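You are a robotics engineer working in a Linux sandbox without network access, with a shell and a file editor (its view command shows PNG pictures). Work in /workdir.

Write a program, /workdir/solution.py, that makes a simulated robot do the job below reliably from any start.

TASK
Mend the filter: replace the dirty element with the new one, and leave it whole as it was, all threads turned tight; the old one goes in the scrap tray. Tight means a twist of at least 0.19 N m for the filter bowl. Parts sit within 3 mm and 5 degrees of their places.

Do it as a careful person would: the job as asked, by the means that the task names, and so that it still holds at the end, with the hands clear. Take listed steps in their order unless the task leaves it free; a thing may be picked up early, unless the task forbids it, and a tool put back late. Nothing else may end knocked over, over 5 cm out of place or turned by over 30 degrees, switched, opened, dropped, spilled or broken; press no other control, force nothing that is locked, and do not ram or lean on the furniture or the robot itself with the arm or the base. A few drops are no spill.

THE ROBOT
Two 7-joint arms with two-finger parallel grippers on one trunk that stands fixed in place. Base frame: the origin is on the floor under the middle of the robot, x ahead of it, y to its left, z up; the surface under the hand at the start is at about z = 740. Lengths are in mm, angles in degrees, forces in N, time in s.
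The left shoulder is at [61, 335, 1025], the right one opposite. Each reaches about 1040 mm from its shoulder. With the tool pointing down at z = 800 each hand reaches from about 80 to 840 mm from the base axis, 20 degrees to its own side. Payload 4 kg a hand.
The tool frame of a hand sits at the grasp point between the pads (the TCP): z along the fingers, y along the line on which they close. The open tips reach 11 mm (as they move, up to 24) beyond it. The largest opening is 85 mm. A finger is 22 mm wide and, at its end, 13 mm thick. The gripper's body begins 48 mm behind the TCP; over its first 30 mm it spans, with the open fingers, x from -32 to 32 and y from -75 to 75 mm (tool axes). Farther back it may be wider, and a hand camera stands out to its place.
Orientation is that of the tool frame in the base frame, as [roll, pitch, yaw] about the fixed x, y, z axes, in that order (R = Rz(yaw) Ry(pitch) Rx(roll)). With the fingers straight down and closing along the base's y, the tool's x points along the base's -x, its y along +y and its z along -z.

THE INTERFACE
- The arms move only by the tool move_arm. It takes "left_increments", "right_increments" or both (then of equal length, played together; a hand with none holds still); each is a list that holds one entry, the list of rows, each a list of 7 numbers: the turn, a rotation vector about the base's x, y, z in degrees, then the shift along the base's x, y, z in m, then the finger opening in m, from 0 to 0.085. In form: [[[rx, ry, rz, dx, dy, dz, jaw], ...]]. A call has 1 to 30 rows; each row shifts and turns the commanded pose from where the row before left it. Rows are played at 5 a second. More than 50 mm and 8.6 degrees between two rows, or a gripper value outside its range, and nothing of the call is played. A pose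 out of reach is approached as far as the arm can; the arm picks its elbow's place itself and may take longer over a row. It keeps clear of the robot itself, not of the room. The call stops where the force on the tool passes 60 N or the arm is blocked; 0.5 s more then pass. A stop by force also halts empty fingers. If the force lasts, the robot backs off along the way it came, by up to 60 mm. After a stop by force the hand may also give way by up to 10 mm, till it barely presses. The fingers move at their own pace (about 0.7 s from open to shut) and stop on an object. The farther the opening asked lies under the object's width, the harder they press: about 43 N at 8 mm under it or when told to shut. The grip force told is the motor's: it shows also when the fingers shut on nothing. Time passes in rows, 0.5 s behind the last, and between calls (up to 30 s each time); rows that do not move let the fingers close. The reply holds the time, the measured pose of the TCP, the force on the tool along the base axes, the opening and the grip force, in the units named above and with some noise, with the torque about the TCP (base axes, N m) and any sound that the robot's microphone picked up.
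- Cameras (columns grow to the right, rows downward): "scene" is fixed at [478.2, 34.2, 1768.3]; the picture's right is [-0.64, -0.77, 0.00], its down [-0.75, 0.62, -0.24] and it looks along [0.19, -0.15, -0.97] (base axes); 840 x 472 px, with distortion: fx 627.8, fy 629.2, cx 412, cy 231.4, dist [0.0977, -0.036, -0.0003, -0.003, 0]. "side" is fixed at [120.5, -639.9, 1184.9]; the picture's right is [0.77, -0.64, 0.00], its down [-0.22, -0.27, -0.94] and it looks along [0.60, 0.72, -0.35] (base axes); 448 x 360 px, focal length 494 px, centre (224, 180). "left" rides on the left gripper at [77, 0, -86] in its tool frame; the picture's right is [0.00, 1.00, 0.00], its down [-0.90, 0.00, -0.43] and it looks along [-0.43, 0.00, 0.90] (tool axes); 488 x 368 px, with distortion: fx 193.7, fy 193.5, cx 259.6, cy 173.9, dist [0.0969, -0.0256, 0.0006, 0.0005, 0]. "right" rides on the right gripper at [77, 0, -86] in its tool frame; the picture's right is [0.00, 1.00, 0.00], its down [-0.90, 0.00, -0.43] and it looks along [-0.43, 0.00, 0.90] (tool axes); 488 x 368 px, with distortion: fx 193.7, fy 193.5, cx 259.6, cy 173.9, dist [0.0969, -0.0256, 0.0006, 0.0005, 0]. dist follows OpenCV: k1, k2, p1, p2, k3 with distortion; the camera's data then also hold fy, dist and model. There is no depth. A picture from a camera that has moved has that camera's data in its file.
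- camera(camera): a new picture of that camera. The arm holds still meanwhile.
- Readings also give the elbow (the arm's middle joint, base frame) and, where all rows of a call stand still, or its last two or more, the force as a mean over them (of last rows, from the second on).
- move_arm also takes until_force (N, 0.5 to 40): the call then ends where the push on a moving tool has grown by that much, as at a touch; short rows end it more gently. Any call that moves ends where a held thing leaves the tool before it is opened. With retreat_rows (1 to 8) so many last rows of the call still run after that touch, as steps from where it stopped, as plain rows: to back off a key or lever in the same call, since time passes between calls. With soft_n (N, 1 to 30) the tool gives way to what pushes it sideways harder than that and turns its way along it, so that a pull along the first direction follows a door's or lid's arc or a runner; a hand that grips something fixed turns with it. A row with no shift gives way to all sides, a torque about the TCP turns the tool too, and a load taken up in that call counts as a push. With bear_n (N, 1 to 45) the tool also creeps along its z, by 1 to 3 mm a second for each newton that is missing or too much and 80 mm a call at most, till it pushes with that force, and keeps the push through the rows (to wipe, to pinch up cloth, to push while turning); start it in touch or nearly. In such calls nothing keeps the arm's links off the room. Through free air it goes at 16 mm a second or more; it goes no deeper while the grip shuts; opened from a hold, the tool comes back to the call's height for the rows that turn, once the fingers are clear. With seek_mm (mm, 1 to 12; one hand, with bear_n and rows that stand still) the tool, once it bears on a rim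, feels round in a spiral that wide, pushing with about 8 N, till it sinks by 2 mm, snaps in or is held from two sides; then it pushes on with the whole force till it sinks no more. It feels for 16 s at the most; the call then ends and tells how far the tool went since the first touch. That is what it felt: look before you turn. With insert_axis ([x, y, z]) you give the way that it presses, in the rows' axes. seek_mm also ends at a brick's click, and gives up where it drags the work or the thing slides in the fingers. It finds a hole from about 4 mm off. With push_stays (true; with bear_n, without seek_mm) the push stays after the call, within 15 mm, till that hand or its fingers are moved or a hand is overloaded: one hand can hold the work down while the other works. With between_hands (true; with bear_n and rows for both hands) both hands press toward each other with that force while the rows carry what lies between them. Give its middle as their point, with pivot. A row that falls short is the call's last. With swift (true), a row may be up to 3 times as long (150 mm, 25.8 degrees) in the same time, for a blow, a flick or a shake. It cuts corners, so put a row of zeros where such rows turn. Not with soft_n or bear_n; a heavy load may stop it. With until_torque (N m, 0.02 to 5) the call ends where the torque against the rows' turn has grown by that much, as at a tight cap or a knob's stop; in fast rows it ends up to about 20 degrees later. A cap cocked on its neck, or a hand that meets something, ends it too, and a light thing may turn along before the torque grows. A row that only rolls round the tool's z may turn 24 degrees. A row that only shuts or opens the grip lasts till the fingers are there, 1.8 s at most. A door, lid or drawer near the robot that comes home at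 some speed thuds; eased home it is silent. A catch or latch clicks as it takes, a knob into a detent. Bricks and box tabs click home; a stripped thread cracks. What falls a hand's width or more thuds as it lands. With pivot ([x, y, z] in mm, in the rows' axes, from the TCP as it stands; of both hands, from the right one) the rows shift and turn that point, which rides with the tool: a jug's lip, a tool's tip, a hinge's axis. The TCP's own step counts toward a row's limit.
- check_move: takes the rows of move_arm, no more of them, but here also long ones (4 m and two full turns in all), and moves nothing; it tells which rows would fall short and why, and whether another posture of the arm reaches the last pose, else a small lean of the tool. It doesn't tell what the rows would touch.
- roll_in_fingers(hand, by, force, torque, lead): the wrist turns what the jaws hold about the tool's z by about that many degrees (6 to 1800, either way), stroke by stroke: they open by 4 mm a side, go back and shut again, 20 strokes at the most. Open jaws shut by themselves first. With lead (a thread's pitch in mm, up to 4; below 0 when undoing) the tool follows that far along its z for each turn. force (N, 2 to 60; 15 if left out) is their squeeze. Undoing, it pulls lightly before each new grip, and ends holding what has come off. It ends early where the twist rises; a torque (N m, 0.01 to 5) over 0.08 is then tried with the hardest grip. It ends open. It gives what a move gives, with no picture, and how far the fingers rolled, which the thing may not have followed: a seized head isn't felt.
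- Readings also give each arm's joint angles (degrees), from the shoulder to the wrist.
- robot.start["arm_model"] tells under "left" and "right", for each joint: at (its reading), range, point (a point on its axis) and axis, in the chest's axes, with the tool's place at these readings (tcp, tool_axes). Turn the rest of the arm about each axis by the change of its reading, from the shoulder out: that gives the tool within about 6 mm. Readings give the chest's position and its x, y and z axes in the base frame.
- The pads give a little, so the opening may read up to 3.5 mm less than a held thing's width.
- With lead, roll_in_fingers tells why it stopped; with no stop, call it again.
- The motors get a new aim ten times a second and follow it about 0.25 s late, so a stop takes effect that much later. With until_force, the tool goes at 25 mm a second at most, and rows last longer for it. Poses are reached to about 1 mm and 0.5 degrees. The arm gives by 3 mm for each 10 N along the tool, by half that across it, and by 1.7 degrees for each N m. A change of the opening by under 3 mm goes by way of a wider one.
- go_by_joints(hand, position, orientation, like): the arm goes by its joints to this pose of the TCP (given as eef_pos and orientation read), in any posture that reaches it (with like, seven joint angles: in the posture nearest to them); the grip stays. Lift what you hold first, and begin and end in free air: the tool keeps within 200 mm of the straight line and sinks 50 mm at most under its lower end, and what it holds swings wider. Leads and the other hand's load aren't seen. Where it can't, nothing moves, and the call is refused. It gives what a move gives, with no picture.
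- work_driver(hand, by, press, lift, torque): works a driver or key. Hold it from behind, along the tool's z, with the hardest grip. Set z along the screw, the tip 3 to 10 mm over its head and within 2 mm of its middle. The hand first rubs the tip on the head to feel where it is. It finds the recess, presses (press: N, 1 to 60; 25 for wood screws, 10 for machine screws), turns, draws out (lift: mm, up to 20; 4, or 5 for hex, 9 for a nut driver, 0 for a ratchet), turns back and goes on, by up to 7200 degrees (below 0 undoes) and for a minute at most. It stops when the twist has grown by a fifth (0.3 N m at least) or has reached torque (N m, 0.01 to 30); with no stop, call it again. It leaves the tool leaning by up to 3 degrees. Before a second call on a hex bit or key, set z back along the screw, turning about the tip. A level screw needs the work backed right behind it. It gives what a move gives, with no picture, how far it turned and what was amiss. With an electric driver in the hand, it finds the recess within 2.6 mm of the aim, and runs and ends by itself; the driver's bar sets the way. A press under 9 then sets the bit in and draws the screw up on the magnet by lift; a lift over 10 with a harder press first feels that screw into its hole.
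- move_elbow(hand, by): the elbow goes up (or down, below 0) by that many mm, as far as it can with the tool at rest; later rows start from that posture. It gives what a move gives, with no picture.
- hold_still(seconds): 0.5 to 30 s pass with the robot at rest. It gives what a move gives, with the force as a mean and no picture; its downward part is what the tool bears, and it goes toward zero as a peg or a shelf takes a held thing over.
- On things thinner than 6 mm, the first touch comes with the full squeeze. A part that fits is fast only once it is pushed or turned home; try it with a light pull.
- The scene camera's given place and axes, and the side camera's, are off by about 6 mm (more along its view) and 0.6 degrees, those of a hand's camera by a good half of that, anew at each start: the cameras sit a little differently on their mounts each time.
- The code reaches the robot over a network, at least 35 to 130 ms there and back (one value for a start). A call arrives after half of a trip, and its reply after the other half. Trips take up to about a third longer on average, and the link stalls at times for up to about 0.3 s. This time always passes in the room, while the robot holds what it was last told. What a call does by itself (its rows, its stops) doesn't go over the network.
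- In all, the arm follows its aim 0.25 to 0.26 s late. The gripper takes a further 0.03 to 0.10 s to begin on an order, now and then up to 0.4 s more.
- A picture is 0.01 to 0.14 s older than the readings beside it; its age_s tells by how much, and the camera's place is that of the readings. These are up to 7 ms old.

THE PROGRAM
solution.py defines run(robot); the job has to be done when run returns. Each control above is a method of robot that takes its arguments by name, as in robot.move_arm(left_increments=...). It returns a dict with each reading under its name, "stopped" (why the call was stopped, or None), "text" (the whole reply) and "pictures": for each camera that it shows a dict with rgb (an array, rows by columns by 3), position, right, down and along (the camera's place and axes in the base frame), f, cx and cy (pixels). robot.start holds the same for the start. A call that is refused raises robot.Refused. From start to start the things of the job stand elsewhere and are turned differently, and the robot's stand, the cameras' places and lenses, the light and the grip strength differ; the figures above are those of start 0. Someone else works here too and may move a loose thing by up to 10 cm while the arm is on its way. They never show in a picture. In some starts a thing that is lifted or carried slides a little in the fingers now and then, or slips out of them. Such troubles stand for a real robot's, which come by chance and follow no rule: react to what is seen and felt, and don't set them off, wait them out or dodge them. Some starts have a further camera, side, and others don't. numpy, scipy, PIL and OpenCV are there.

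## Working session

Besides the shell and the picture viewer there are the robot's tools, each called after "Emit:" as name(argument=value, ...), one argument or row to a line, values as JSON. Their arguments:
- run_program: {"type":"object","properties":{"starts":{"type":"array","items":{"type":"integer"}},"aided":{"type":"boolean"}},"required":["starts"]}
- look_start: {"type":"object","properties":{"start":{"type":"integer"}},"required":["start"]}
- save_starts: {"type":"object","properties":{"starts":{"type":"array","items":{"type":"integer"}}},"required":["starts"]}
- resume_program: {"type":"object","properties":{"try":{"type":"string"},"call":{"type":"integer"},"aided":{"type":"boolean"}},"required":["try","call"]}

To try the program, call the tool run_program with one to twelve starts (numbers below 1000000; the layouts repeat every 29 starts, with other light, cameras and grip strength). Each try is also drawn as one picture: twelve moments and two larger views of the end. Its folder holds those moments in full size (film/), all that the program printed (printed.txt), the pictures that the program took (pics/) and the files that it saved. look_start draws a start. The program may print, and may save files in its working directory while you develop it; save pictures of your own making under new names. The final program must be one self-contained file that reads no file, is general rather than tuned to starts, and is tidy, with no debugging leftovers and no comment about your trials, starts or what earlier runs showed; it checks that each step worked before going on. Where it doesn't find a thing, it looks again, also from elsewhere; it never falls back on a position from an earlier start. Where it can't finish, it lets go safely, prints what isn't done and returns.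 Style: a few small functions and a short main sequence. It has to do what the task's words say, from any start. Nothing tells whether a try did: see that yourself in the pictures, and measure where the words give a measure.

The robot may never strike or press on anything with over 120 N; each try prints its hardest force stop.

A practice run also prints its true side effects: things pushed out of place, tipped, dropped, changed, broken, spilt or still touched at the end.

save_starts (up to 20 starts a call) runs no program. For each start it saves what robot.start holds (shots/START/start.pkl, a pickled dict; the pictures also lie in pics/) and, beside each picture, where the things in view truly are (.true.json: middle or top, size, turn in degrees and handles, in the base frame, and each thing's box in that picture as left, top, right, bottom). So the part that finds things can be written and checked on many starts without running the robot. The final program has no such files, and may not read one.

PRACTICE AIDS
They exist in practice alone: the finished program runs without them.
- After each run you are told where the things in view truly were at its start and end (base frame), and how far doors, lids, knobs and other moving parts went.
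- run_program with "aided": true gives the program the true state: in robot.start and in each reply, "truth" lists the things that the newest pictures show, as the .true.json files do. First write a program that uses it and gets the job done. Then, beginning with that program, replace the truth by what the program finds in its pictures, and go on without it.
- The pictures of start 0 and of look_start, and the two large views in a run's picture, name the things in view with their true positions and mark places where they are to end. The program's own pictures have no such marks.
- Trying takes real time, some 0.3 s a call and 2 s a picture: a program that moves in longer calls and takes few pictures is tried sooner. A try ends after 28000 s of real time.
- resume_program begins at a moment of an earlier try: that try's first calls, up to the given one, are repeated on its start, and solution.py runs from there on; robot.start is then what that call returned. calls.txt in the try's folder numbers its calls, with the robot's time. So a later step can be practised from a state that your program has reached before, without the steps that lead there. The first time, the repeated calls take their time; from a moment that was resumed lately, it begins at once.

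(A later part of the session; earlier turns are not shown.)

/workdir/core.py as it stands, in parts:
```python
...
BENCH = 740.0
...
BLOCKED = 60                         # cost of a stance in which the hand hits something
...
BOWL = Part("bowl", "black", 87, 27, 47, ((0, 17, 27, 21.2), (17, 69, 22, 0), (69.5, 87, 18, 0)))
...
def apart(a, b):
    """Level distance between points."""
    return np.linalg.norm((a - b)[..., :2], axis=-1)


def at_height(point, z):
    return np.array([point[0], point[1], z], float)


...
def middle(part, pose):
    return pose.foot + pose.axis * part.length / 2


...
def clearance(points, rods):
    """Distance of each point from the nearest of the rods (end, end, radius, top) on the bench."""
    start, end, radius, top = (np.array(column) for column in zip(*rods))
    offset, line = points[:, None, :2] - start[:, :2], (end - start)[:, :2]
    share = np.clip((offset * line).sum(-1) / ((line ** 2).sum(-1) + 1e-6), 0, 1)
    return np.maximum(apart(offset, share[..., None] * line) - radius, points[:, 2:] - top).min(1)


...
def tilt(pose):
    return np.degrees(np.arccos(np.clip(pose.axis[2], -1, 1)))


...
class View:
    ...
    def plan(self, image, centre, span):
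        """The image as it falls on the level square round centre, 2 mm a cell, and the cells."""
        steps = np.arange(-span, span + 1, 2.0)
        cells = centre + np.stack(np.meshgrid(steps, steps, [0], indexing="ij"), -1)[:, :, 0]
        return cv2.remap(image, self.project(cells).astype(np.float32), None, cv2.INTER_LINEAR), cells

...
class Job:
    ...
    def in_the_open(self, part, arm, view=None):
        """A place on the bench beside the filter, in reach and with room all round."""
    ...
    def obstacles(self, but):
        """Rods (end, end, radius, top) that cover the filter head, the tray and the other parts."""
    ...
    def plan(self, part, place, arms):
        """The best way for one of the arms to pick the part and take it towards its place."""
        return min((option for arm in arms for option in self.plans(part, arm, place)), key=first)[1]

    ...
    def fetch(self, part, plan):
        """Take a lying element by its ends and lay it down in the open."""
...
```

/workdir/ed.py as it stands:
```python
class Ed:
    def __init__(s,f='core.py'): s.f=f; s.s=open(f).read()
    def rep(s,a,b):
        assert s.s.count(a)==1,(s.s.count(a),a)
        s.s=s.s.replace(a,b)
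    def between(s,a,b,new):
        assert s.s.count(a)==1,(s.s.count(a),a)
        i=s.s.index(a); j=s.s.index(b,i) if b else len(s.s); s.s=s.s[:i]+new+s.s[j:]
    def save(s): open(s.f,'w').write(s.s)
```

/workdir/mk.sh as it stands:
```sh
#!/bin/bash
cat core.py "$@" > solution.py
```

```bash
cd /workdir && python3 - <<'E'
from ed import Ed
e=Ed()
e.rep('''        way = np.linspace(at_height(arm.tcp, 0), at_height(point, 0), 30)
        sweep = part.radius + 35 if tilt(arm.held) < 40 else np.inf
        clear = 13 + max([BENCH + 20] + [rod[3] for rod in self.obstacles(part) if clearance(way, [rod]).min() < sweep])
''','''        clear = self.carrying_height(part, point)
''')
e.rep('''    def end_grips(self, part):''','''    def carrying_height(self, part, point):
        """The least height at which the held part safely clears all that is on its way to the point."""
        way = np.linspace(at_height(self.arm.tcp, 0), at_height(point, 0), 30)
        sweep = part.radius + 35 if tilt(self.arm.held) < 40 else np.inf
        tops = [rod[3] for rod in self.obstacles(part) if clearance(way, [rod]).min() < sweep]
        return max([BENCH + 20] + tops) + 16

    def end_grips(self, part):''')
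e.between('''        pose = self.poses[part]
        if tilt(pose) < 40:
            return False
''','''            self.fetch(part, by_ends)''','''        pose = self.poses[part]
        if tilt(pose) < 40:
            return False
        by_ends = part is not BOWL and min(self.end_grips(part), key=first)
        if (by_ends and by_ends.cost < min(plan.cost - 10, BLOCKED)
                and apart(middle(part, pose), self.in_the_open(part, by_ends.arm)) > 40):
''')
e.save()
E
awk 'length>120{print FILENAME": "FNR": "length}' core.py; sed -n '/^class Arm/,/def stances/p' core.py | sed -n '50,160p'; sed -n '/ handling$/,/ the thread$/p' core.py
```

```text
        return bearing(point - self.shoulder) + self.sign * twist

    def play(self, turns, shift, rests, **options):
        """Play one row per turn, sharing out the shift; returns why it was stopped, if it was."""
        rows = [[*turn, *(shift / len(turns) / 1000), self.jaw / 1000] for turn in turns]
        rows += [[0] * 6 + [self.jaw / 1000]] * rests
        self.parked = False
        for start in range(0, len(rows), 30):
            chunk = np.array(rows[start:start + 30], float)
            self.reply = self.robot.move_arm(**{f"{self.side}_increments": [chunk.tolist()]}, **options)
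            stopped = self.reply["stopped"]
            self.short = "out of reach" in self.reply["text"] or "blocked" in str(stopped)
            for row in chunk:
                self.aim, self.aim_axes = self.aim + 1000 * row[3:6], turned(row[:3]) @ self.aim_axes
            if stopped or self.short or "bear_n" in options:
                self.aim, self.aim_axes = self.tcp, self.axes
            if self.grip is not None and self.read("grip_width") < 20:
                self.grip = None
                raise Trouble("the part slipped out of the fingers")
            if stopped or self.short:
                break
        return stopped

    def move(self, rise=0.0, turn=0.0, step=25.0, turn_step=22.5, rests=1, **options):
        """Rise and turn about the fingers (anticlockwise from above) from where the hand is."""
        count = int(max(1, np.ceil(abs(rise) / step), np.ceil(abs(turn) / turn_step)))
        return self.play([-self.aim_axes[:, 2] * turn / count] * count, rise * UP, rests, **options)

    def feel(self, rise, force=4):
        """Rise or sink slowly; true if something was met on the way."""
        return bool(self.move(rise, step=4, rests=0, until_force=force))

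    def rise_to(self, height):
        if self.tcp[2] < height - 3:
            self.move(height - self.tcp[2])

    def set_jaw(self, opening):
        self.jaw = opening
        self.move()

    def glide(self, stance, step):
        """One straight move to the stance, in legs short enough to keep the elbow in its lane."""
        start, end = np.array([self.yaw, self.lean]), np.array([stance.yaw, stance.lean])
        shift = stance.tcp - self.aim
        skew = turn_between(self.aim_axes, tool_axes(*start))
        angle = np.linalg.norm(end - start) + np.linalg.norm(skew)
        count = int(np.ceil(max(1, np.linalg.norm(shift) / step, angle / 7.5)))
        way = [turned((share - 1) * skew) @ tool_axes(*(start + share * (end - start)))
               for share in np.linspace(0, 1, count + 1)]
        turns = [turn_between(a, b) for a, b in zip(way, way[1:])]
        while turns:
            room = self.lane[1] - self.read("elbow")[1]
            if room < -15:
                self.raise_elbow()
            rows = min(len(turns), 2 + int(max(room, 0) / 30))
            leg, turns = turns[:rows], turns[rows:]
            stopped = self.play(leg, shift * rows / count, rests=0 if turns else 2)
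            if self.short or stopped and "left the tool" in stopped:
                return
            if stopped:
                raise Trouble(stopped)

    def go(self, stance, step=40.0, within=2.5):
        """Go straight to the stance, correcting until the readings agree with it."""
        for _ in range(4):
            self.glide(stance, step)
            miss = self.tcp - stance.tcp
            askew = np.linalg.norm(turn_between(self.axes, tool_axes(stance.yaw, stance.lean)))
            if np.linalg.norm(miss[:2]) < within and abs(miss[2]) < max(within, 2.5) and askew < 1.2:
                return
            if self.short:
                break
            if np.linalg.norm(self.aim - stance.tcp) < 0.01:
                self.aim = self.aim + miss * (1 if np.linalg.norm(miss) > 2.5 else 0.5)
                self.aim_axes = self.axes if askew > 1.2 else self.aim_axes
        if np.linalg.norm(miss) > max(within, 4) or askew > 3:
            self.failed.append(stance)
            raise OutOfReach("the hand cannot get there")

    def cross(self, stance, **pace):
        """Go to a stance above the parts; a wide or hard turn is made where the arm has room."""
        strains = [self.strain(Stance(*(a + share * (b - a) for a, b in zip(self.stance, stance))))
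                   for share in np.linspace(0, 1, 7)]
        if abs(stance.yaw - self.yaw) < 100 and max(strains) < max(strains[0], strains[-1]) + 35:
            try:
                return self.go(stance, **pace)
            except OutOfReach:
                self.failed.pop()
        self.rise_to(TRAVEL)
        place = np.array([450.0, 150.0 * self.sign, max(self.tcp[2], stance.tcp[2])])
        self.glide(Stance(place, self.yaw, 0), 30)
        self.glide(Stance(place, stance.yaw, 0), 30)
        self.raise_elbow()
        self.go(stance._replace(tcp=at_height(stance.tcp, place[2])), **pace)

    def raise_elbow(self):
        self.reply = self.robot.move_elbow(hand=self.side, by=200)
        self.aim, self.aim_axes = self.tcp, self.axes

    def travel(self, stance):
        """Bring the empty hand to the stance, passing above all the parts."""
        if apart(self.tcp, stance.tcp) > 15 or abs(self.yaw - stance.yaw) + abs(self.lean - stance.lean) > 15:
            self.rise_to(TRAVEL)
            self.cross(stance._replace(tcp=at_height(stance.tcp, max(stance.tcp[2], TRAVEL))), within=6)
        if np.linalg.norm(self.tcp - stance.tcp) > 6:
            self.go(stance, step=20, within=6)

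    def park(self):
        if not self.parked:
            self.travel(Stance(self.rest, self.yaw_for(self.rest, EASY_TWIST), 0))
            self.parked = True
    # ------------------------------------------------------------ handling

    def hover(self, arm, part, stance):
        pose = self.poses[part]
        top = middle(part, pose)[2] + half_height(part, pose.axis)
        arm.jaw = 85
        self.use(arm).travel(stance._replace(tcp=at_height(stance.tcp, max(top + 45, SEAT + 82))))

    def approach(self, part, place):
        """Hover over the part until a close look agrees with the last one; returns the plan for it."""
        for _ in range(8):
            guess = self.find(part)
            plan = self.plan(part, place, self.arms)
            with contextlib.suppress(OutOfReach):
                self.hover(plan.arm, part, plan.stance)
            pose = self.look_again(part, guess.foot)
            if not pose:
                plan.arm.failed.append(plan.stance)
                self.mirages.append(middle(part, guess))
            elif np.linalg.norm(middle(part, pose) - middle(part, guess)) < 15 and abs(pose.axis @ guess.axis) > 0.97:
                closer = self.plan(part, place, [plan.arm])
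                if abs(closer.stance.lean - plan.stance.lean) < 15 or closer.cost > BLOCKED:
                    self.mirages.clear()
                    return closer
        raise Lost(f"the {part.name} is not found at rest")

    def reach_down(self, arm, stance, opening):
        """Line the hand up over the stance and sink to it by touch."""
        above = stance._replace(tcp=at_height(stance.tcp, arm.tcp[2]))
        arm.travel(above)
        arm.jaw = opening
        arm.go(above, within=1.5)
        if arm.feel(stance.tcp[2] - arm.tcp[2]) and arm.tcp[2] > stance.tcp[2] + 4:
            arm.failed.append(stance)
            raise Trouble("the fingers met something on their way down")

    def pick(self, part, plan):
        arm, width = plan.arm, part.length if plan.grip.axis[1] > 0.9 else 2 * part.radius
        self.reach_down(arm, plan.stance, width + 18)
        arm.set_jaw(0)
        if abs(arm.read("grip_width") - width + 1) > 5:
            arm.failed.append(plan.stance)
            raise Trouble(f"the fingers missed the {part.name}")
        arm.grip, arm.origin = plan.grip, arm.stance
        if arm.feel(8, force=12):
            raise Trouble(f"the {part.name} does not lift")

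    def lift(self, part, height):
        """Raise the held part above this height, watching that it comes along."""
        arm = self.arm
        for _ in range(3):
            arm.move(max(0, height + part.grip_height - arm.tcp[2], height - arm.held.foot[2]), step=15, rests=2)
            arm.watch(part)
            if arm.grip.foot @ -arm.grip.axis > part.grip_height + 22:
                raise Trouble(f"the {part.name} hangs by its tip")
            if arm.held.foot[2] > height - 4:
                return

    def carry(self, part, place, axis):
        """Take the held part over the others and line it up above its place; returns its pose to be."""
        arm, point = self.arm, place(part, self.arm)
        wished, enough = (1.5, 5) if place == self.on_filter else (25, 30)
        clear = self.carrying_height(part, point)
        self.lift(part, clear)
        for _ in range(5):
            stance = self.best_stance(arm, part, arm.grip, resting(part, point, axis))[1]
            with contextlib.suppress(OutOfReach):
                arm.cross(stance._replace(tcp=stance.tcp + (clear - point[2]) * UP), step=20, within=1)
            point = place(part, arm, arm.watch(part))
            goal = resting(part, point, axis)
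            if apart(arm.held.foot, goal.foot) < wished and arm.held.axis @ axis > 0.997:
                break
        if apart(arm.held.foot, goal.foot) > enough or arm.held.axis @ axis < 0.98:
            raise Trouble(f"the {part.name} cannot be held over its place")
        return goal

    def is_down(self, part, goal):
        """Whether the held part, which has met something, is as low as its goal."""
        if self.arm.held.foot[2] > goal.foot[2] + 20:
            self.arm.watch(part)  # it may have slid in the fingers
        return self.arm.held.foot[2] <= goal.foot[2] + 20

    def put(self, part, place, axis):
        """Carry the held part to its place, lower it by touch and let go; returns how it is seen then."""
        arm, goal = self.arm, self.carry(part, place, axis)
        arm.feel(goal.foot[2] - arm.held.foot[2] - 20)
        if place == self.on_filter and not self.is_down(part, goal):
            arm.move(rests=3, bear_n=8, seek_mm=7, insert_axis=[0, 0, -1])
        if not self.is_down(part, goal):
            cells, room = self.bench
            room[apart(cells, goal.foot) < 60] = 0
            raise Trouble(f"something is in the way of the {part.name}")
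        arm.release()
        seen = self.look_again(part, goal.foot)
        self.poses[part] = seen or goal
        return seen

    def fetch(self, part, plan):
        """Take a lying element by its ends and lay it down in the open."""
        arm, point = plan.arm, plan.place(part, plan.arm)
        self.hover(arm, part, plan.stance)
        self.pick(part, plan)
        arm.travel(Stance(at_height(point, TRAVEL), arm.yaw_for(point, 180), 0))
        arm.feel(BENCH + 20 - arm.tcp[2])
        arm.release()

    def nudge(self, part):
        """Slide a lying part along its length."""
        _, arm, stance, push = min(self.pushes(part), key=first)
        self.hover(arm, part, stance)
        self.reach_down(arm, stance, 0)
        arm.play(np.zeros((16, 3)), 70 * push, rests=0, until_force=6)
        arm.play(np.zeros((1, 3)), -8 * push, rests=1)
        arm.release()

    def free(self, part, plan):
        """Move a lying part out from where the planned grip has no room; true if it was moved."""
        pose = self.poses[part]
        if tilt(pose) < 40:
            return False
        by_ends = part is not BOWL and min(self.end_grips(part), key=first)
        if (by_ends and by_ends.cost < min(plan.cost - 10, BLOCKED)
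                and apart(middle(part, pose), self.in_the_open(part, by_ends.arm)) > 40):
            self.fetch(part, by_ends)
        elif plan.cost > BLOCKED:
            self.nudge(part)
        else:
            return False
        self.look_again(part, self.arm.tcp)
        return True

    def bring(self, part, place, done):
        """Get the part to its place until done(pose) is seen to hold, whatever slips or is moved."""
        why, set_down = f"the {part.name} does not stay in its place", True
        for _ in range(14):
            try:
                if part is BOWL and place != self.on_filter and apart(self.find(part).foot, self.seat) < 6:
                    self.unscrew()
                    pose = self.put(part, place, UP)
                else:
                    plan = self.approach(part, place)
                    if done(self.poses[part]) and (set_down or plan.cost > BLOCKED / 2):
                        return
                    if self.free(part, plan):
                        continue
                    self.pick(part, plan)
                    set_down = part is BOWL  # an element that only fell into place is set down anew
                    pose = self.put(part, plan.place, plan.axis)
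                set_down = True
                if pose and done(pose):
                    return
            except Lost:
                raise
            except Trouble as trouble:
                why = trouble
                self.arm.let_go()
                self.look_again(part, self.arm.tcp)
        raise Trouble(why)

    # ------------------------------------------------------------ the thread
```

```bash
cd /workdir && ./mk.sh && python3 -c "import solution; print('ok')" && wc -l solution.py && cmp core.py solution.py && cat solution.py | sed -n 1,330p
```

```text
ok
1036 solution.py
"""Replace the dirty element of the air filter and screw its bowl back on tight.

Lengths are in mm and angles in degrees, in the base frame unless told otherwise.
"""
import contextlib
import itertools
import operator
from collections import namedtuple

import cv2
import numpy as np
from scipy.optimize import minimize
from scipy.spatial.transform import Rotation

BENCH = 740.0
SEAT = BENCH + 40                    # top of the filter head, where element and bowl sit
TRAVEL = 900.0                       # an empty hand at this height clears all the parts
AHEAD = np.array([600.0, 0, BENCH])  # middle of the bench area that the hands can reach
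UP = np.array([0.0, 0.0, 1.0])
STROKE, PITCH = 225, 2.0             # turn of the wrist per stroke; rise of the bowl per turn
TIGHT, HOME_TORQUE = 0.19, 0.48      # N m: the least twist asked for; the twist to stop at
EASY_TWIST = 95                      # of the wrist: the hand camera stands out sideways
BLOCKED = 60                         # cost of a stance in which the hand hits something
BORDER = 150                         # pixels added round a picture, for parts that reach out of it

Pose = namedtuple("Pose", "foot axis")                        # of a round part; the bowl's foot is its mouth
Stance = namedtuple("Stance", "tcp yaw lean")                 # of a hand; it leans about its closing line
Plan = namedtuple("Plan", "cost arm grip stance place axis")  # to pick a part and put it down
first = operator.itemgetter(0)

# A part is three tubes (from, to, radius, bore): a body between two ends of the part's colour.
Part = namedtuple("Part", "name colour length radius grip_height tubes")
NEW = Part("new element", "blue", 62, 15.5, 42, ((0, 4, 15.5, 0), (4, 58, 14.5, 0), (58, 62, 15.5, 0)))
DIRTY = NEW._replace(name="dirty element")
BOWL = Part("bowl", "black", 87, 27, 47, ((0, 17, 27, 21.2), (17, 69, 22, 0), (69.5, 87, 18, 0)))


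class Trouble(Exception):
    """A step did not go as planned."""


class Lost(Trouble):
    """A part shows in none of the views."""


class OutOfReach(Trouble):
    """The arm cannot follow the way it was given."""


# ---------------------------------------------------------------- geometry

def unit(vector):
    return np.asarray(vector, float) / np.linalg.norm(vector)


def ramp(value, zero, one):
    return np.clip((value - zero) / (one - zero), 0, 1).astype(np.float32)


def heading(angle):
    return np.array([np.cos(np.radians(angle)), np.sin(np.radians(angle)), 0.0])


def bearing(vector):
    return np.degrees(np.arctan2(vector[1], vector[0]))


def nearest_turn(angle, to):
    return angle + 360 * round((to - angle) / 360)


def apart(a, b):
    """Level distance between points."""
    return np.linalg.norm((a - b)[..., :2], axis=-1)


def at_height(point, z):
    return np.array([point[0], point[1], z], float)


def box(*spans):
    return np.array(list(itertools.product(*spans)), float)


def middle(part, pose):
    return pose.foot + pose.axis * part.length / 2


def half_height(part, axis):
    return part.length / 2 * abs(axis[2]) + part.radius * np.hypot(*axis[:2])


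def resting(part, point, axis):
    """The pose of the part when it stands or lies on the point."""
    return Pose(point + half_height(part, axis) * UP - part.length / 2 * axis, axis)


def clearance(points, rods):
    """Distance of each point from the nearest of the rods (end, end, radius, top) on the bench."""
    start, end, radius, top = (np.array(column) for column in zip(*rods))
    offset, line = points[:, None, :2] - start[:, :2], (end - start)[:, :2]
    share = np.clip((offset * line).sum(-1) / ((line ** 2).sum(-1) + 1e-6), 0, 1)
    return np.maximum(apart(offset, share[..., None] * line) - radius, points[:, 2:] - top).min(1)


def hand_points(opening):
    """Points all through the fingers, body, camera and wrist of a hand, in tool axes."""
    half = opening / 2
    blocks = [((-32, 32), (-75, 75), (-80, -48)),
              ((40, 100), (-22, 22), (-110, -75)),
              ((-48, 48), (-40, 40), (-260, -110))]
    for side in (1, -1):
        blocks += [((-11, 11), (side * half, side * (half + 13)), (-5, 22)),
                   ((-19, 19), (side * (half + 4), side * (half + 33)), (-40, -18))]
    return np.vstack([box(*(np.linspace(a, b, 2 + int(abs(b - a) / 21)) for a, b in block)) for block in blocks])


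def square_to(axis):
    """Two directions square to the axis and to each other."""
    across = unit(np.cross(axis, [0.31, 0.57, 0.07]))
    return np.array([across, np.cross(axis, across)])


def tilt(pose):
    return np.degrees(np.arccos(np.clip(pose.axis[2], -1, 1)))


def tool_axes(yaw, lean):
    """Rotation matrix of a hand whose fingers point down, leaning towards heading(yaw)."""
    side = heading(yaw + 90)
    fingers = heading(yaw) * np.sin(np.radians(lean)) - UP * np.cos(np.radians(lean))
    return np.column_stack([np.cross(side, fingers), side, fingers])


def turned(rotation_vector):
    return Rotation.from_rotvec(rotation_vector, degrees=True).as_matrix()


def turn_between(a, b):
    return Rotation.from_matrix(b @ a.T).as_rotvec(degrees=True)


# ---------------------------------------------------------------- seeing

class View:
    """A picture sorted into colour masks, against which models of the parts are matched."""

    def __init__(self, picture, around, shift=0, gripper=()):
        self.picture = picture
        self.eye = np.array(picture["position"], float) + shift
        self.axes = np.array([picture[key] for key in ("right", "down", "along")], float)
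        self.close = bool(gripper)
        rgb = np.pad(picture["rgb"].astype(np.float32), ((BORDER,), (BORDER,), (0,))) + 1
        self.unhidden = np.pad(np.ones(picture["rgb"].shape[:2], np.float32), BORDER)
        for corners in gripper:
            cv2.fillConvexPoly(self.unhidden, cv2.convexHull(self.project(corners).astype(np.int32)), 0)
        bench = self.plan(rgb * self.unhidden[..., None], at_height(around, BENCH), 180)[0].reshape(-1, 3)
        bench = bench[bench.min(1) > np.maximum(0.6 * bench.max(1), 30)]
        red, green, blue = cv2.split(rgb / np.median(bench if len(bench) else rgb[self.unhidden > 0], axis=0))
        warmth = (red - blue) / (red + blue)
        self.light = np.maximum(np.maximum(red, green), blue)
        self.masks = {"blue": ramp(-warmth, 0.08, 0.19) * ramp(blue, 0.12, 0.2),
                      "brown": ramp(warmth, 0.08, 0.2) * ramp(red, 0.05, 0.1),
                      "yellow": ramp(warmth, 0.25, 0.4) * ramp(red, 0.4, 0.6)}
        black = 0.55
        if self.close:  # the gripper shows how light black looks in this view
            inside = np.s_[BORDER:-BORDER, BORDER:-BORDER]
            black = 0.3 + 0.6 * min(0.5, np.median(self.light[inside][self.unhidden[inside] == 0]))
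        self.masks["black"] = ramp(self.light, black + 0.16, black) * (1 - self.masks["blue"] - self.masks["brown"])

    def project(self, points):
        lens = self.picture
        local = (points - self.eye) @ self.axes.T
        xy = local[..., :2] / np.maximum(local[..., 2:], 10)
        r2 = np.minimum((xy ** 2).sum(-1, keepdims=True), 3)
        xy = xy * (1 + lens["dist"][0] * r2 + lens["dist"][1] * r2 ** 2)
        return xy * [lens["f"], lens["fy"]] + [lens["cx"], lens["cy"]] + BORDER

    def plan(self, image, centre, span):
        """The image as it falls on the level square round centre, 2 mm a cell, and the cells."""
        steps = np.arange(-span, span + 1, 2.0)
        cells = centre + np.stack(np.meshgrid(steps, steps, [0], indexing="ij"), -1)[:, :, 0]
        return cv2.remap(image, self.project(cells).astype(np.float32), None, cv2.INTER_LINEAR), cells

    def draw(self, part, pose):
        """The window that the part fills, each tube's share of its pixels, and the pixels near it."""
        angles = np.radians(np.arange(0, 360, 15))
        ring = np.column_stack([np.cos(angles), np.sin(angles)]) @ square_to(pose.axis)
        tubes = np.array(part.tubes, float)
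        rims = self.project(pose.foot + tubes[:, None, :2, None, None] * pose.axis
                            + tubes[:, 2:, None, None, None] * ring)
        margin = 0.55 * part.radius * self.picture["f"] / np.linalg.norm(middle(part, pose) - self.eye)
        size = np.array(self.light.shape[::-1])
        low = np.clip(rims.min((0, 1, 2, 3)) - margin, 0, size - 2).astype(int)
        high = np.clip(rims.max((0, 1, 2, 3)) + margin + 2, low + 2, size).astype(int)
        rims = np.round(16 * (3 * (rims - low) + 1)).astype(np.int32)
        drawing = np.zeros(3 * (high - low)[::-1], np.uint8)
        level = (self.eye - pose.foot) @ pose.axis
        depth = np.maximum(tubes[:, 0] - level, level - tubes[:, 1])
        depth[1] += 1000 * (part is BOWL)  # its body is clear and hides nothing
        for i in np.argsort(-depth):
            cv2.fillConvexPoly(drawing, cv2.convexHull(rims[i, 0].reshape(-1, 2)), int(i) + 1, shift=4)
            if tubes[i, 3]:
                area, bore = cv2.intersectConvexConvex(*(cv2.convexHull(r).astype(np.float32) for r in rims[i, 1]))
                if area > 0:
                    cv2.fillConvexPoly(drawing, bore.astype(np.int32), 2, shift=4)
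        shares = [cv2.resize(np.float32(drawing == tube), tuple(high - low), interpolation=cv2.INTER_AREA)
                  for tube in (1, 2, 3)]
        gap = cv2.distanceTransform(np.uint8(drawing[1::3, 1::3] == 0), cv2.DIST_L2, 3)
        return np.s_[low[1]:high[1], low[0]:high[0]], shares, ramp(gap, margin, margin / 2)

    def match(self, part, pose, held=False):
        """Overlap, from 0 to 1, of the part's ends in this pose with what is seen of its colour."""
        window, (foot, body, head), near = self.draw(part, pose)
        seen, ends = self.masks[part.colour][window], foot + head
        weight = self.unhidden[window] if part is BOWL else 1  # the gripper is black too
        stray = np.maximum(seen - ends, 0) * near * (1 - 0.9 * body * (part is BOWL))
        hits = [(np.minimum(seen, end) * weight).sum() for end in (foot, head)]
        expected = max((ends * weight).sum(), (0.5 if held else 0.9) * ends.sum(), 20)
        overlap = sum(hits) / (expected + (stray * weight).sum())
        if held or part is not BOWL and tilt(pose) == 0:
            return overlap
        return overlap * (0.4 + min(0.55, (hits[0] + 1) / (foot.sum() + 1), (hits[1] + 1) / (head.sum() + 1)))

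    def fit(self, part, pose_at, unknowns, rounds=1, held=False):
        """Best (match, pose) among the poses pose_at(x) for x near zero."""
        x = np.zeros(unknowns)
        for _ in range(rounds):
            simplex = x - np.copysign(4, x) * np.eye(unknowns + 1, unknowns)
            best = minimize(lambda x: -self.match(part, pose_at(x), held), x, bounds=[(-15, 15)] * unknowns,
                            method="Nelder-Mead", options={"initial_simplex": simplex, "xatol": 0.15, "fatol": 1})
            x = best.x
        return -best.fun, pose_at(x)

    def search(self, part, around, span, support):
        """(match, pose) of the part standing and lying on the support at each blob of its colour."""
        image, cells = self.plan(self.masks[part.colour] * self.unhidden, at_height(around, support + 40), span)
        blobs = cv2.GaussianBlur(image, (0, 0), 4.5) - cv2.GaussianBlur(image, (0, 0), 13)
        peaks = (blobs == cv2.dilate(blobs, np.ones((11, 11)))) & (blobs > 0.04)
        top = np.mean(part.tubes[-1][:2])
        for peak in cells[peaks][np.argsort(-blobs[peaks])][:14]:
            ray = (peak - self.eye) / (peak - self.eye)[2]
            yield self.fit(part, lambda x: Pose(peak + ray * (top - 40) + [*x, -top], UP), 2)

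            def lying(x, angle):
                axis = heading(angle + 2 * x[2])
                return Pose(peak + ray * (part.radius - 40) + [*x[:2], 0] - top * axis, axis)
            angle = max(range(0, 360, 15), key=lambda a: self.match(part, lying([0, 0, 0], a)))
            yield self.fit(part, lambda x: lying(x, angle), 3)

    def follow(self, part, before, hand_axes):
        """(match, pose) of a held part that may have slid or swung from its pose before."""
        pinch = before.foot + part.grip_height * before.axis

        def slid(x, drop, swing):
            axis = turned(hand_axes[:, 1] * (swing + 1.5 * x[3])) @ before.axis
            return Pose(pinch + hand_axes @ (x[:3] * [1, 0.3, 1]) - drop * UP - part.grip_height * axis, axis)
        guess = max(itertools.product(range(0, 48, 4), (0, -15, 15, -30, 30)),
                    key=lambda start: self.match(part, slid(np.zeros(4), *start), held=True))
        fits = [self.fit(part, lambda x: slid(x, *start), 4, rounds=2, held=True)
                for start in {(0, 0), (guess[0], 0), guess}]
        return max(fits, key=lambda fit: fit[0] + 0.5 * fit[1].axis @ before.axis)

    def kinship(self, part, pose):
        """How well the pleats' colour suits this element, from 0 to 1; a half if they are hidden."""
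        if part is BOWL:
            return 1
        window, (_, pleats, _), _ = self.draw(part, pose)
        pleats = pleats * self.unhidden[window]
        brown = ((self.masks["brown"][window] * pleats).sum() + 3) / (pleats.sum() + 6)
        return brown if part is DIRTY else 1 - brown

    def filter_head(self):
        """Foot of the bowl that stands between two brass fittings, and their line; or two Nones."""
        head, best = (None, None), 0.6
        for score, pose in self.search(BOWL, AHEAD, 350, SEAT):
            brass, cells = self.plan(self.masks["yellow"], pose.foot - 20 * UP, 64)
            brass = cv2.blur(brass, (5, 5))
            opposed = np.minimum(brass, brass[::-1, ::-1]) * (apart(cells, pose.foot) > 44)
            if score > best and tilt(pose) < 1 and opposed.max() > 0.15:
                fitting = cells.reshape(-1, 3)[opposed.argmax()]
                head, best = (pose.foot, heading(bearing(fitting - pose.foot))), score
        return head

    def tray_rim(self, around):
        """The yellow tray's rim as (middle, size, angle), or None."""
        yellow, cells = self.plan(self.masks["yellow"], at_height(around, BENCH + 35), 400)
        yellow = cv2.morphologyEx(np.uint8(yellow > 0.5), cv2.MORPH_OPEN, np.ones((7, 7)))
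        outlines = cv2.findContours(yellow, cv2.RETR_EXTERNAL, cv2.CHAIN_APPROX_SIMPLE)[0]
        if not outlines or max(map(cv2.contourArea, outlines)) < 1500:
            return None
        columns, rows = max(outlines, key=cv2.contourArea)[:, 0].T
        return cv2.minAreaRect(np.float32(cells[rows, columns, :2]))

    def bare_bench(self, around):
        """Cells of the bench beside a point, and their distance from any edge or thing."""
        light, cells = self.plan(self.light, at_height(around, BENCH), 380)
        contrast = cv2.morphologyEx(cv2.GaussianBlur(light, (0, 0), 1.2), cv2.MORPH_GRADIENT, np.ones((3, 3)))
        room = 2 * cv2.distanceTransform(np.uint8((contrast < 0.07) & (abs(light - 1) < 0.4)), cv2.DIST_L2, 5)
        cells, room = cells[::5, ::5], room[::5, ::5]
        beside = (abs(cells[..., 0] - around[0] + 30) <= 70) & (apart(cells, around) < 330)
        return cells[beside], room[beside]


# ---------------------------------------------------------------- moving

class Arm:
    """One arm. Its twist is the yaw counted from the way it reaches out, towards its own side."""

    def __init__(self, robot, side):
        self.robot, self.side, self.reply = robot, side, robot.start
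        self.sign = 1 if side == "left" else -1
        self.shoulder = np.array([61.0, 335.0 * self.sign, 1025.0])
        self.lane = (-300, 355) if side == "left" else (-600, 110)  # clear of the wall and the other hand
        self.rest = np.array([415.0, 300, 1010] if side == "left" else [390.0, -500, 1010])
        self.failed = []  # stances that did not work out
        self.jaw = 85
        self.grip = None    # pose of the held part, in tool axes
        self.origin = None  # stance in which it was taken
        self.camera_shift = np.zeros(3)
        self.parked = False
        self.short = False  # whether the last move fell short of its aim
        self.aim, self.aim_axes = self.tcp, self.axes

    def read(self, name):
        return np.array(self.reply[f"{self.side}_{name}"], float)

    @property
    def tcp(self):
        return self.read("eef_pos")
```

```bash
cd /workdir && sed -n 330,700p solution.py
```

```text
        return self.read("eef_pos")

    @property
    def axes(self):
        return Rotation.from_euler("xyz", self.read("orientation"), degrees=True).as_matrix()

    @property
    def yaw(self):
        """Yaw with its whole turns, as the wrist is wound."""
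        wound = self.yaw_for(self.tcp, 180 - self.read("joint angles")[6])
        return nearest_turn(bearing(self.aim_axes[:, 1]) - 90, wound)

    @property
    def lean(self):
        fingers = self.aim_axes[:, 2]
        return np.degrees(np.arctan2(fingers @ heading(self.yaw), -fingers[2]))

    @property
    def stance(self):
        return Stance(self.tcp, self.yaw, self.lean)

    @property
    def held(self):
        return Pose(self.tcp + self.axes @ self.grip.foot, self.axes @ self.grip.axis)

    def yaw_for(self, point, twist):
        return bearing(point - self.shoulder) + self.sign * twist

    def play(self, turns, shift, rests, **options):
        """Play one row per turn, sharing out the shift; returns why it was stopped, if it was."""
        rows = [[*turn, *(shift / len(turns) / 1000), self.jaw / 1000] for turn in turns]
        rows += [[0] * 6 + [self.jaw / 1000]] * rests
        self.parked = False
        for start in range(0, len(rows), 30):
            chunk = np.array(rows[start:start + 30], float)
            self.reply = self.robot.move_arm(**{f"{self.side}_increments": [chunk.tolist()]}, **options)
            stopped = self.reply["stopped"]
            self.short = "out of reach" in self.reply["text"] or "blocked" in str(stopped)
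            for row in chunk:
                self.aim, self.aim_axes = self.aim + 1000 * row[3:6], turned(row[:3]) @ self.aim_axes
            if stopped or self.short or "bear_n" in options:
                self.aim, self.aim_axes = self.tcp, self.axes
            if self.grip is not None and self.read("grip_width") < 20:
                self.grip = None
                raise Trouble("the part slipped out of the fingers")
            if stopped or self.short:
                break
        return stopped

    def move(self, rise=0.0, turn=0.0, step=25.0, turn_step=22.5, rests=1, **options):
        """Rise and turn about the fingers (anticlockwise from above) from where the hand is."""
        count = int(max(1, np.ceil(abs(rise) / step), np.ceil(abs(turn) / turn_step)))
        return self.play([-self.aim_axes[:, 2] * turn / count] * count, rise * UP, rests, **options)

    def feel(self, rise, force=4):
        """Rise or sink slowly; true if something was met on the way."""
        return bool(self.move(rise, step=4, rests=0, until_force=force))

    def rise_to(self, height):
        if self.tcp[2] < height - 3:
            self.move(height - self.tcp[2])

    def set_jaw(self, opening):
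        self.jaw = opening
        self.move()

    def glide(self, stance, step):
        """One straight move to the stance, in legs short enough to keep the elbow in its lane."""
        start, end = np.array([self.yaw, self.lean]), np.array([stance.yaw, stance.lean])
        shift = stance.tcp - self.aim
        skew = turn_between(self.aim_axes, tool_axes(*start))
        angle = np.linalg.norm(end - start) + np.linalg.norm(skew)
        count = int(np.ceil(max(1, np.linalg.norm(shift) / step, angle / 7.5)))
        way = [turned((share - 1) * skew) @ tool_axes(*(start + share * (end - start)))
               for share in np.linspace(0, 1, count + 1)]
        turns = [turn_between(a, b) for a, b in zip(way, way[1:])]
        while turns:
            room = self.lane[1] - self.read("elbow")[1]
            if room < -15:
                self.raise_elbow()
            rows = min(len(turns), 2 + int(max(room, 0) / 30))
            leg, turns = turns[:rows], turns[rows:]
            stopped = self.play(leg, shift * rows / count, rests=0 if turns else 2)
            if self.short or stopped and "left the tool" in stopped:
                return
            if stopped:
                raise Trouble(stopped)

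    def go(self, stance, step=40.0, within=2.5):
        """Go straight to the stance, correcting until the readings agree with it."""
        for _ in range(4):
            self.glide(stance, step)
            miss = self.tcp - stance.tcp
            askew = np.linalg.norm(turn_between(self.axes, tool_axes(stance.yaw, stance.lean)))
            if np.linalg.norm(miss[:2]) < within and abs(miss[2]) < max(within, 2.5) and askew < 1.2:
                return
            if self.short:
                break
            if np.linalg.norm(self.aim - stance.tcp) < 0.01:
                self.aim = self.aim + miss * (1 if np.linalg.norm(miss) > 2.5 else 0.5)
                self.aim_axes = self.axes if askew > 1.2 else self.aim_axes
        if np.linalg.norm(miss) > max(within, 4) or askew > 3:
            self.failed.append(stance)
            raise OutOfReach("the hand cannot get there")

    def cross(self, stance, **pace):
        """Go to a stance above the parts; a wide or hard turn is made where the arm has room."""
        strains = [self.strain(Stance(*(a + share * (b - a) for a, b in zip(self.stance, stance))))
                   for share in np.linspace(0, 1, 7)]
        if abs(stance.yaw - self.yaw) < 100 and max(strains) < max(strains[0], strains[-1]) + 35:
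            try:
                return self.go(stance, **pace)
            except OutOfReach:
                self.failed.pop()
        self.rise_to(TRAVEL)
        place = np.array([450.0, 150.0 * self.sign, max(self.tcp[2], stance.tcp[2])])
        self.glide(Stance(place, self.yaw, 0), 30)
        self.glide(Stance(place, stance.yaw, 0), 30)
        self.raise_elbow()
        self.go(stance._replace(tcp=at_height(stance.tcp, place[2])), **pace)

    def raise_elbow(self):
        self.reply = self.robot.move_elbow(hand=self.side, by=200)
        self.aim, self.aim_axes = self.tcp, self.axes

    def travel(self, stance):
        """Bring the empty hand to the stance, passing above all the parts."""
        if apart(self.tcp, stance.tcp) > 15 or abs(self.yaw - stance.yaw) + abs(self.lean - stance.lean) > 15:
            self.rise_to(TRAVEL)
            self.cross(stance._replace(tcp=at_height(stance.tcp, max(stance.tcp[2], TRAVEL))), within=6)
        if np.linalg.norm(self.tcp - stance.tcp) > 6:
            self.go(stance, step=20, within=6)

    def park(self):
        if not self.parked:
            self.travel(Stance(self.rest, self.yaw_for(self.rest, EASY_TWIST), 0))
            self.parked = True

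    def let_go(self):
        """Set down whatever is held where it was taken from, then release it."""
        if self.grip is not None:
            with contextlib.suppress(Trouble):
                if apart(self.tcp, self.origin.tcp) > 6:
                    self.rise_to(TRAVEL)
                    self.cross(self.origin._replace(tcp=at_height(self.origin.tcp, self.tcp[2])), step=20, within=1)
            self.grip = None
            self.feel(BENCH + 20 - self.tcp[2])
        self.release()

    def release(self):
        """Free the fingers, back off upwards and open wide."""
        self.grip = None
        if self.jaw == 0 and self.read("grip_width") > 3:
            self.set_jaw(min(85, self.read("grip_width") + 22))
        self.rise_to(min(self.tcp[2] + 100, TRAVEL))
        self.set_jaw(85)

    def view(self):
        half = self.read("grip_width") / 2
        gripper = [box((-20, 20), (-45, 45), (-75, -54))]
        for side in (1, -1):
            gripper += [box((-12, 12), side * np.array([half - 1, half + 17]), (-20, 26 - half ** 2 / 150)),
                        box((-19, 19), side * np.array([half + 4, 80]), (-60, -12))]
        picture = self.robot.camera(camera=self.side)["pictures"][self.side]
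        return View(picture, self.tcp, self.axes @ self.camera_shift,
                    [self.tcp + corners @ self.axes.T for corners in gripper])

    def watch(self, part):
        """Look how the held part sits in the fingers now; returns the view."""
        for _ in range(3):
            view, axes = self.view(), self.axes
            score, pose = view.follow(part, self.held, axes)
            if score > 0.5:
                foot = axes.T @ (pose.foot - self.tcp) * [1, 0, 1]  # the fingers centre it
                self.grip = Pose(foot, axes.T @ pose.axis)
                return view
            turn = np.copysign(40, self.yaw_for(self.tcp, 180) - self.yaw)  # out of any glare
            self.glide(Stance(self.aim, self.yaw + turn, self.lean), 30)
        raise Trouble(f"the {part.name} is not seen in the fingers")

    def stances(self, grip, pose):
        """The stances in which a part held in this grip has this pose."""
        lean = np.degrees(np.arctan2(-grip.axis[0], -grip.axis[2]))
        if tilt(pose) < 12:
            options = [(self.yaw_for(pose.foot, twist), lean) for twist in range(35, 300, 15)]
        else:
            options = [(nearest_turn(bearing(way * pose.axis), self.yaw_for(pose.foot, 180)), lean - way * tilt(pose))
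                       for way in (1, -1)]
        return [Stance(pose.foot - tool_axes(yaw, lean) @ grip.foot, yaw, lean) for yaw, lean in options]

    def strain(self, stance):
        """Cost of how far the stance lies outside the arm's easy range, and of its earlier failures."""
        axes, worst = tool_axes(stance.yaw, stance.lean), 0
        for tcp in (stance.tcp, at_height(stance.tcp, TRAVEL + 3)):
            wrist = tcp - 310 * axes[:, 2] - self.shoulder
            reach, out = np.linalg.norm(wrist), heading(bearing(wrist))
            elbow = np.arccos(np.clip((314 ** 2 + reach ** 2 - 421 ** 2) / (628 * reach), -1, 1))
            pitch = np.arcsin(wrist[2] / reach) - elbow
            forearm, under = np.cos(pitch) * out + np.sin(pitch) * UP, np.sin(pitch) * out - np.cos(pitch) * UP
            hinge = np.cross(forearm, axes[:, 2])
            twist = self.sign * np.degrees(np.arctan2(-hinge @ axes[:, 0], hinge @ axes[:, 1]))
            twist = nearest_turn(twist, self.sign * (stance.yaw - self.yaw_for(tcp, 0)))
            sideways = np.array([tcp[1], wrist[1] + self.shoulder[1]])
            upper_arm = np.degrees(np.arcsin((wrist[2] - 314 * forearm[2]) / 421))
            worst = max(worst, reach - 724, 380 - reach, upper_arm - 80, abs(twist - 180) - 152,
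                        self.lane[0] - sideways.min(), sideways.max() - self.lane[1],
                        100 * (0.15 - under @ axes[:, 2]), 100 * (-0.35 - forearm @ axes[:, 2]))
        return 3 * worst + 30 * sum(apart(stance.tcp, old.tcp) < 25 and abs(stance.yaw - old.yaw) < 20
                                    and abs(stance.lean - old.lean) < 12 for old in self.failed)


# ---------------------------------------------------------------- the job

class Job:
    def __init__(self, robot):
        self.robot = robot
        self.arms = [Arm(robot, "left"), Arm(robot, "right")]
        self.arm = self.arms[0]        # the arm at work
        self.turner = None             # the arm that turns the bowl
        self.seat = self.pipe = None   # the filter's seat and the line of its fittings
        self.tray = self.bench = None
        self.poses = {}                # where each part was last seen
        self.mirages = []              # sightings that a close look did not bear out

    def use(self, arm):
        for other in self.arms:
            if other is not arm:
                other.park()
        self.arm = arm
        return arm

    # ------------------------------------------------------------ finding

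    def overviews(self):
        """Views of the bench: from the scene camera, round the filter, from the hands, and all once more."""
        left, right = self.arms
        tour = [(self.turner, at_height(self.seat, TRAVEL), twist) for twist in (50, 140, 230) if self.turner]
        tour += [(arm, np.array([500.0, y, 1020]), 45) for arm, y in ((left, 150), (right, -100), (right, -320))]
        for turn in (0, 45):
            for arm in self.arms:
                arm.park()
            yield View(self.robot.camera(camera="scene")["pictures"]["scene"], AHEAD)
            for arm, place, twist in tour:
                with contextlib.suppress(OutOfReach):
                    self.use(arm).travel(Stance(place, arm.yaw_for(place, twist + turn), 0))
                yield arm.view()

    def survey(self):
        """Find the filter, the tray, the new element and the bare bench."""
        for view in self.overviews():
            if self.seat is None:
                self.seat, self.pipe = view.filter_head()
            if self.seat is not None:
                self.bench = self.bench or view.bare_bench(self.seat)
                self.tray = self.tray or view.tray_rim(self.seat)
                self.poses[BOWL] = self.poses[DIRTY] = Pose(self.seat, UP)
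                self.poses[NEW] = self.poses.get(NEW) or self.spot(view, NEW, self.seat, 420)
                if self.tray and self.poses[NEW]:
                    return
        raise Trouble("the filter, the tray and the new element are not all in sight")

    def belief(self, view, part, score, pose):
        """The score of a match, lowered where the part cannot be so or it looks like the other element."""
        centre = middle(part, pose)
        ground = SEAT if apart(centre, self.seat) < 45 else BENCH
        twin = part is not BOWL and self.poses.get(NEW if part is DIRTY else DIRTY)
        behind = centre[0] - self.seat[0]  # the leaflet there shows pictures of the parts
        if (not -8 < centre[2] - half_height(part, pose.axis) - ground < 40 or not -200 < behind < 300
                or twin and np.linalg.norm(centre - middle(part, twin)) < 22):
            return 0, pose
        doubts = 2 * (behind > 170) + sum(apart(centre, point) < 30 for point in self.mirages)
        return score * ramp(view.kinship(part, pose), 0.1, 0.55) * 0.91 ** doubts, pose

    def spot(self, view, part, around, span):
        """The part's pose in this view, on the filter or near the given point, or None."""
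        fits = [*view.search(part, around, span, BENCH)]
        fits += [view.fit(part, lambda x: Pose(self.seat + rise * UP + x, UP), 3, rounds=2) for rise in (0, 25)]
        if part is not BOWL:
            fits += view.search(part, self.seat, 50, SEAT)
        score, pose = max((self.belief(view, part, *fit) for fit in fits), key=first)

        def propped(x):
            axis = turned(3 * x[3:] @ square_to(pose.axis)) @ pose.axis
            return Pose(middle(part, pose) + 2 * x[:3] - axis * part.length / 2, axis)
        if view.close and 0.3 < score < 0.75:
            free = self.belief(view, part, *view.fit(part, propped, 5, rounds=4))
            if free[0] > max(0.7, score + 0.12):
                score, pose = free
        return pose if score > 0.6 else None

    def find(self, part):
        """Where the part was last seen, else where it shows in the overviews."""
        if not self.poses[part]:
            sightings = (self.spot(view, part, self.seat, 420) for view in self.overviews())
            self.poses[part] = next(filter(None, sightings), None)
        if not self.poses[part]:
            raise Lost(f"the {part.name} is not in sight")
        return self.poses[part]

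    def look_again(self, part, around):
        self.poses[part] = self.spot(self.arm.view(), part, around, 170)
        return self.poses[part]

    # ------------------------------------------------------------ places to put a part

    def on_filter(self, part, arm, view=None):
        return self.seat

    def in_tray(self, part, arm, view=None):
        self.tray = view and view.tray_rim(self.seat) or self.tray
        return at_height(self.tray[0], BENCH + 4)

    def in_the_open(self, part, arm, view=None):
        """A place on the bench beside the filter, in reach and with room all round."""
        if view and part is not NEW and self.poses[NEW]:
            self.poses[NEW] = self.spot(view, NEW, self.poses[NEW].foot, 130) or self.poses[NEW]
        cells, room = self.bench
        room = np.minimum(room, clearance(cells, self.obstacles(part)))
        too_far = np.maximum(apart(cells, arm.shoulder) - 690, 0)
        return cells[np.argmax(np.minimum(room, 120) - 0.2 * apart(cells, self.seat) - 3 * too_far)]

    def obstacles(self, but):
        """Rods (end, end, radius, top) that cover the filter head, the tray and the other parts."""
        seat, pipe, side = self.seat, self.pipe, np.cross(UP, self.pipe)
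        rods = [(seat, seat, 22, SEAT + 10),                          # thread
                (seat, seat, 7, SEAT + 29),                           # spigot
                (seat - 62 * pipe, seat + 62 * pipe, 7, SEAT - 12),   # fittings
                (seat - 20 * side, seat + 20 * side, 38, BENCH + 4)]  # flanges
        rods += [(seat + s * side - 36 * pipe, seat + s * side + 36 * pipe, 9, SEAT) for s in range(-30, 31, 15)]
        floor, rim = at_height(self.tray[0], 0), [at_height(corner, 0) for corner in cv2.boxPoints(self.tray)]
        rods += [(floor, floor, 60, BENCH)] + [(rim[i - 1], rim[i], 4, BENCH + 35) for i in range(4)]
        return rods + [(pose.foot, pose.foot + part.length * pose.axis, part.radius,
                        middle(part, pose)[2] + half_height(part, pose.axis))
                       for part, pose in self.poses.items() if pose and part is not but]

    # ------------------------------------------------------------ planning

    def cost(self, arm, stance, hand, rods):
        """How hard and cramped the stance is for the arm."""
        points = stance.tcp + hand @ tool_axes(stance.yaw, stance.lean).T
        gap = clearance(points, rods).min()
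        leaflet = points[:, 0] - self.seat[0] - 110 - 0.4 * (points[:, 2] - BENCH)  # it leans away behind the filter
        return (arm.strain(stance) + BLOCKED * (gap < 1.5) + max(0, 10 - gap) + 0.1 * abs(stance.lean)
                + 10 * max(0, BENCH + 1 - points[:, 2].min()) + 0.3 * max(0, leaflet.max()))

    def best_stance(self, arm, part, grip, pose):
        """(cost, stance) of the best way to hold the part in this grip at this pose."""
        hand, rods = hand_points(2 * part.radius + 18), self.obstacles(part)
        handy = arm.yaw if arm.grip else arm.yaw_for(pose.foot, EASY_TWIST)
        return min(((self.cost(arm, stance, hand, rods) + 0.005 * abs(stance.yaw - handy), stance)
                    for stance in arm.stances(grip, pose)), key=first)

    def goals(self, part, arm, place):
        """(place, axis) for the part's next move, and a second best to move it on from."""
        if tilt(self.poses[part]) < 40:
            return [(place, UP), (self.in_the_open, UP)]
        across = heading(arm.yaw_for(self.in_the_open(part, arm), 90))
        return [(place, across) if part is DIRTY else (self.in_the_open, UP), (self.in_the_open, across)]

    def plans(self, part, arm, place):
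        """(total cost, plan) for each grip that the arm can take on the part, and each goal."""
        pose = self.poses[part]
        lying = tilt(pose) >= 40
        ends = [pose, Pose(pose.foot + part.length * pose.axis, -pose.axis)] if lying and part is not BOWL else [pose]
        goals = [(goal, resting(part, goal(part, arm), axis)) for goal, axis in self.goals(part, arm, place)]
        for lean in (-90, -75, -65, -55, 25, 35, 45, 90) if lying else (0, 15, 25, 35, -15, -25):
            axis = tool_axes(0, lean).T @ UP
            grip = Pose(-part.grip_height * axis + [0, 0, 28 - part.radius if lying else 0], axis)
            cost, stance = min((self.best_stance(arm, part, grip, end) for end in ends), key=first)
            for rank, (goal, there) in enumerate(goals):
                total = cost + self.best_stance(arm, part, grip, there)[0] + 40 * rank + (arm is not self.arm)
```

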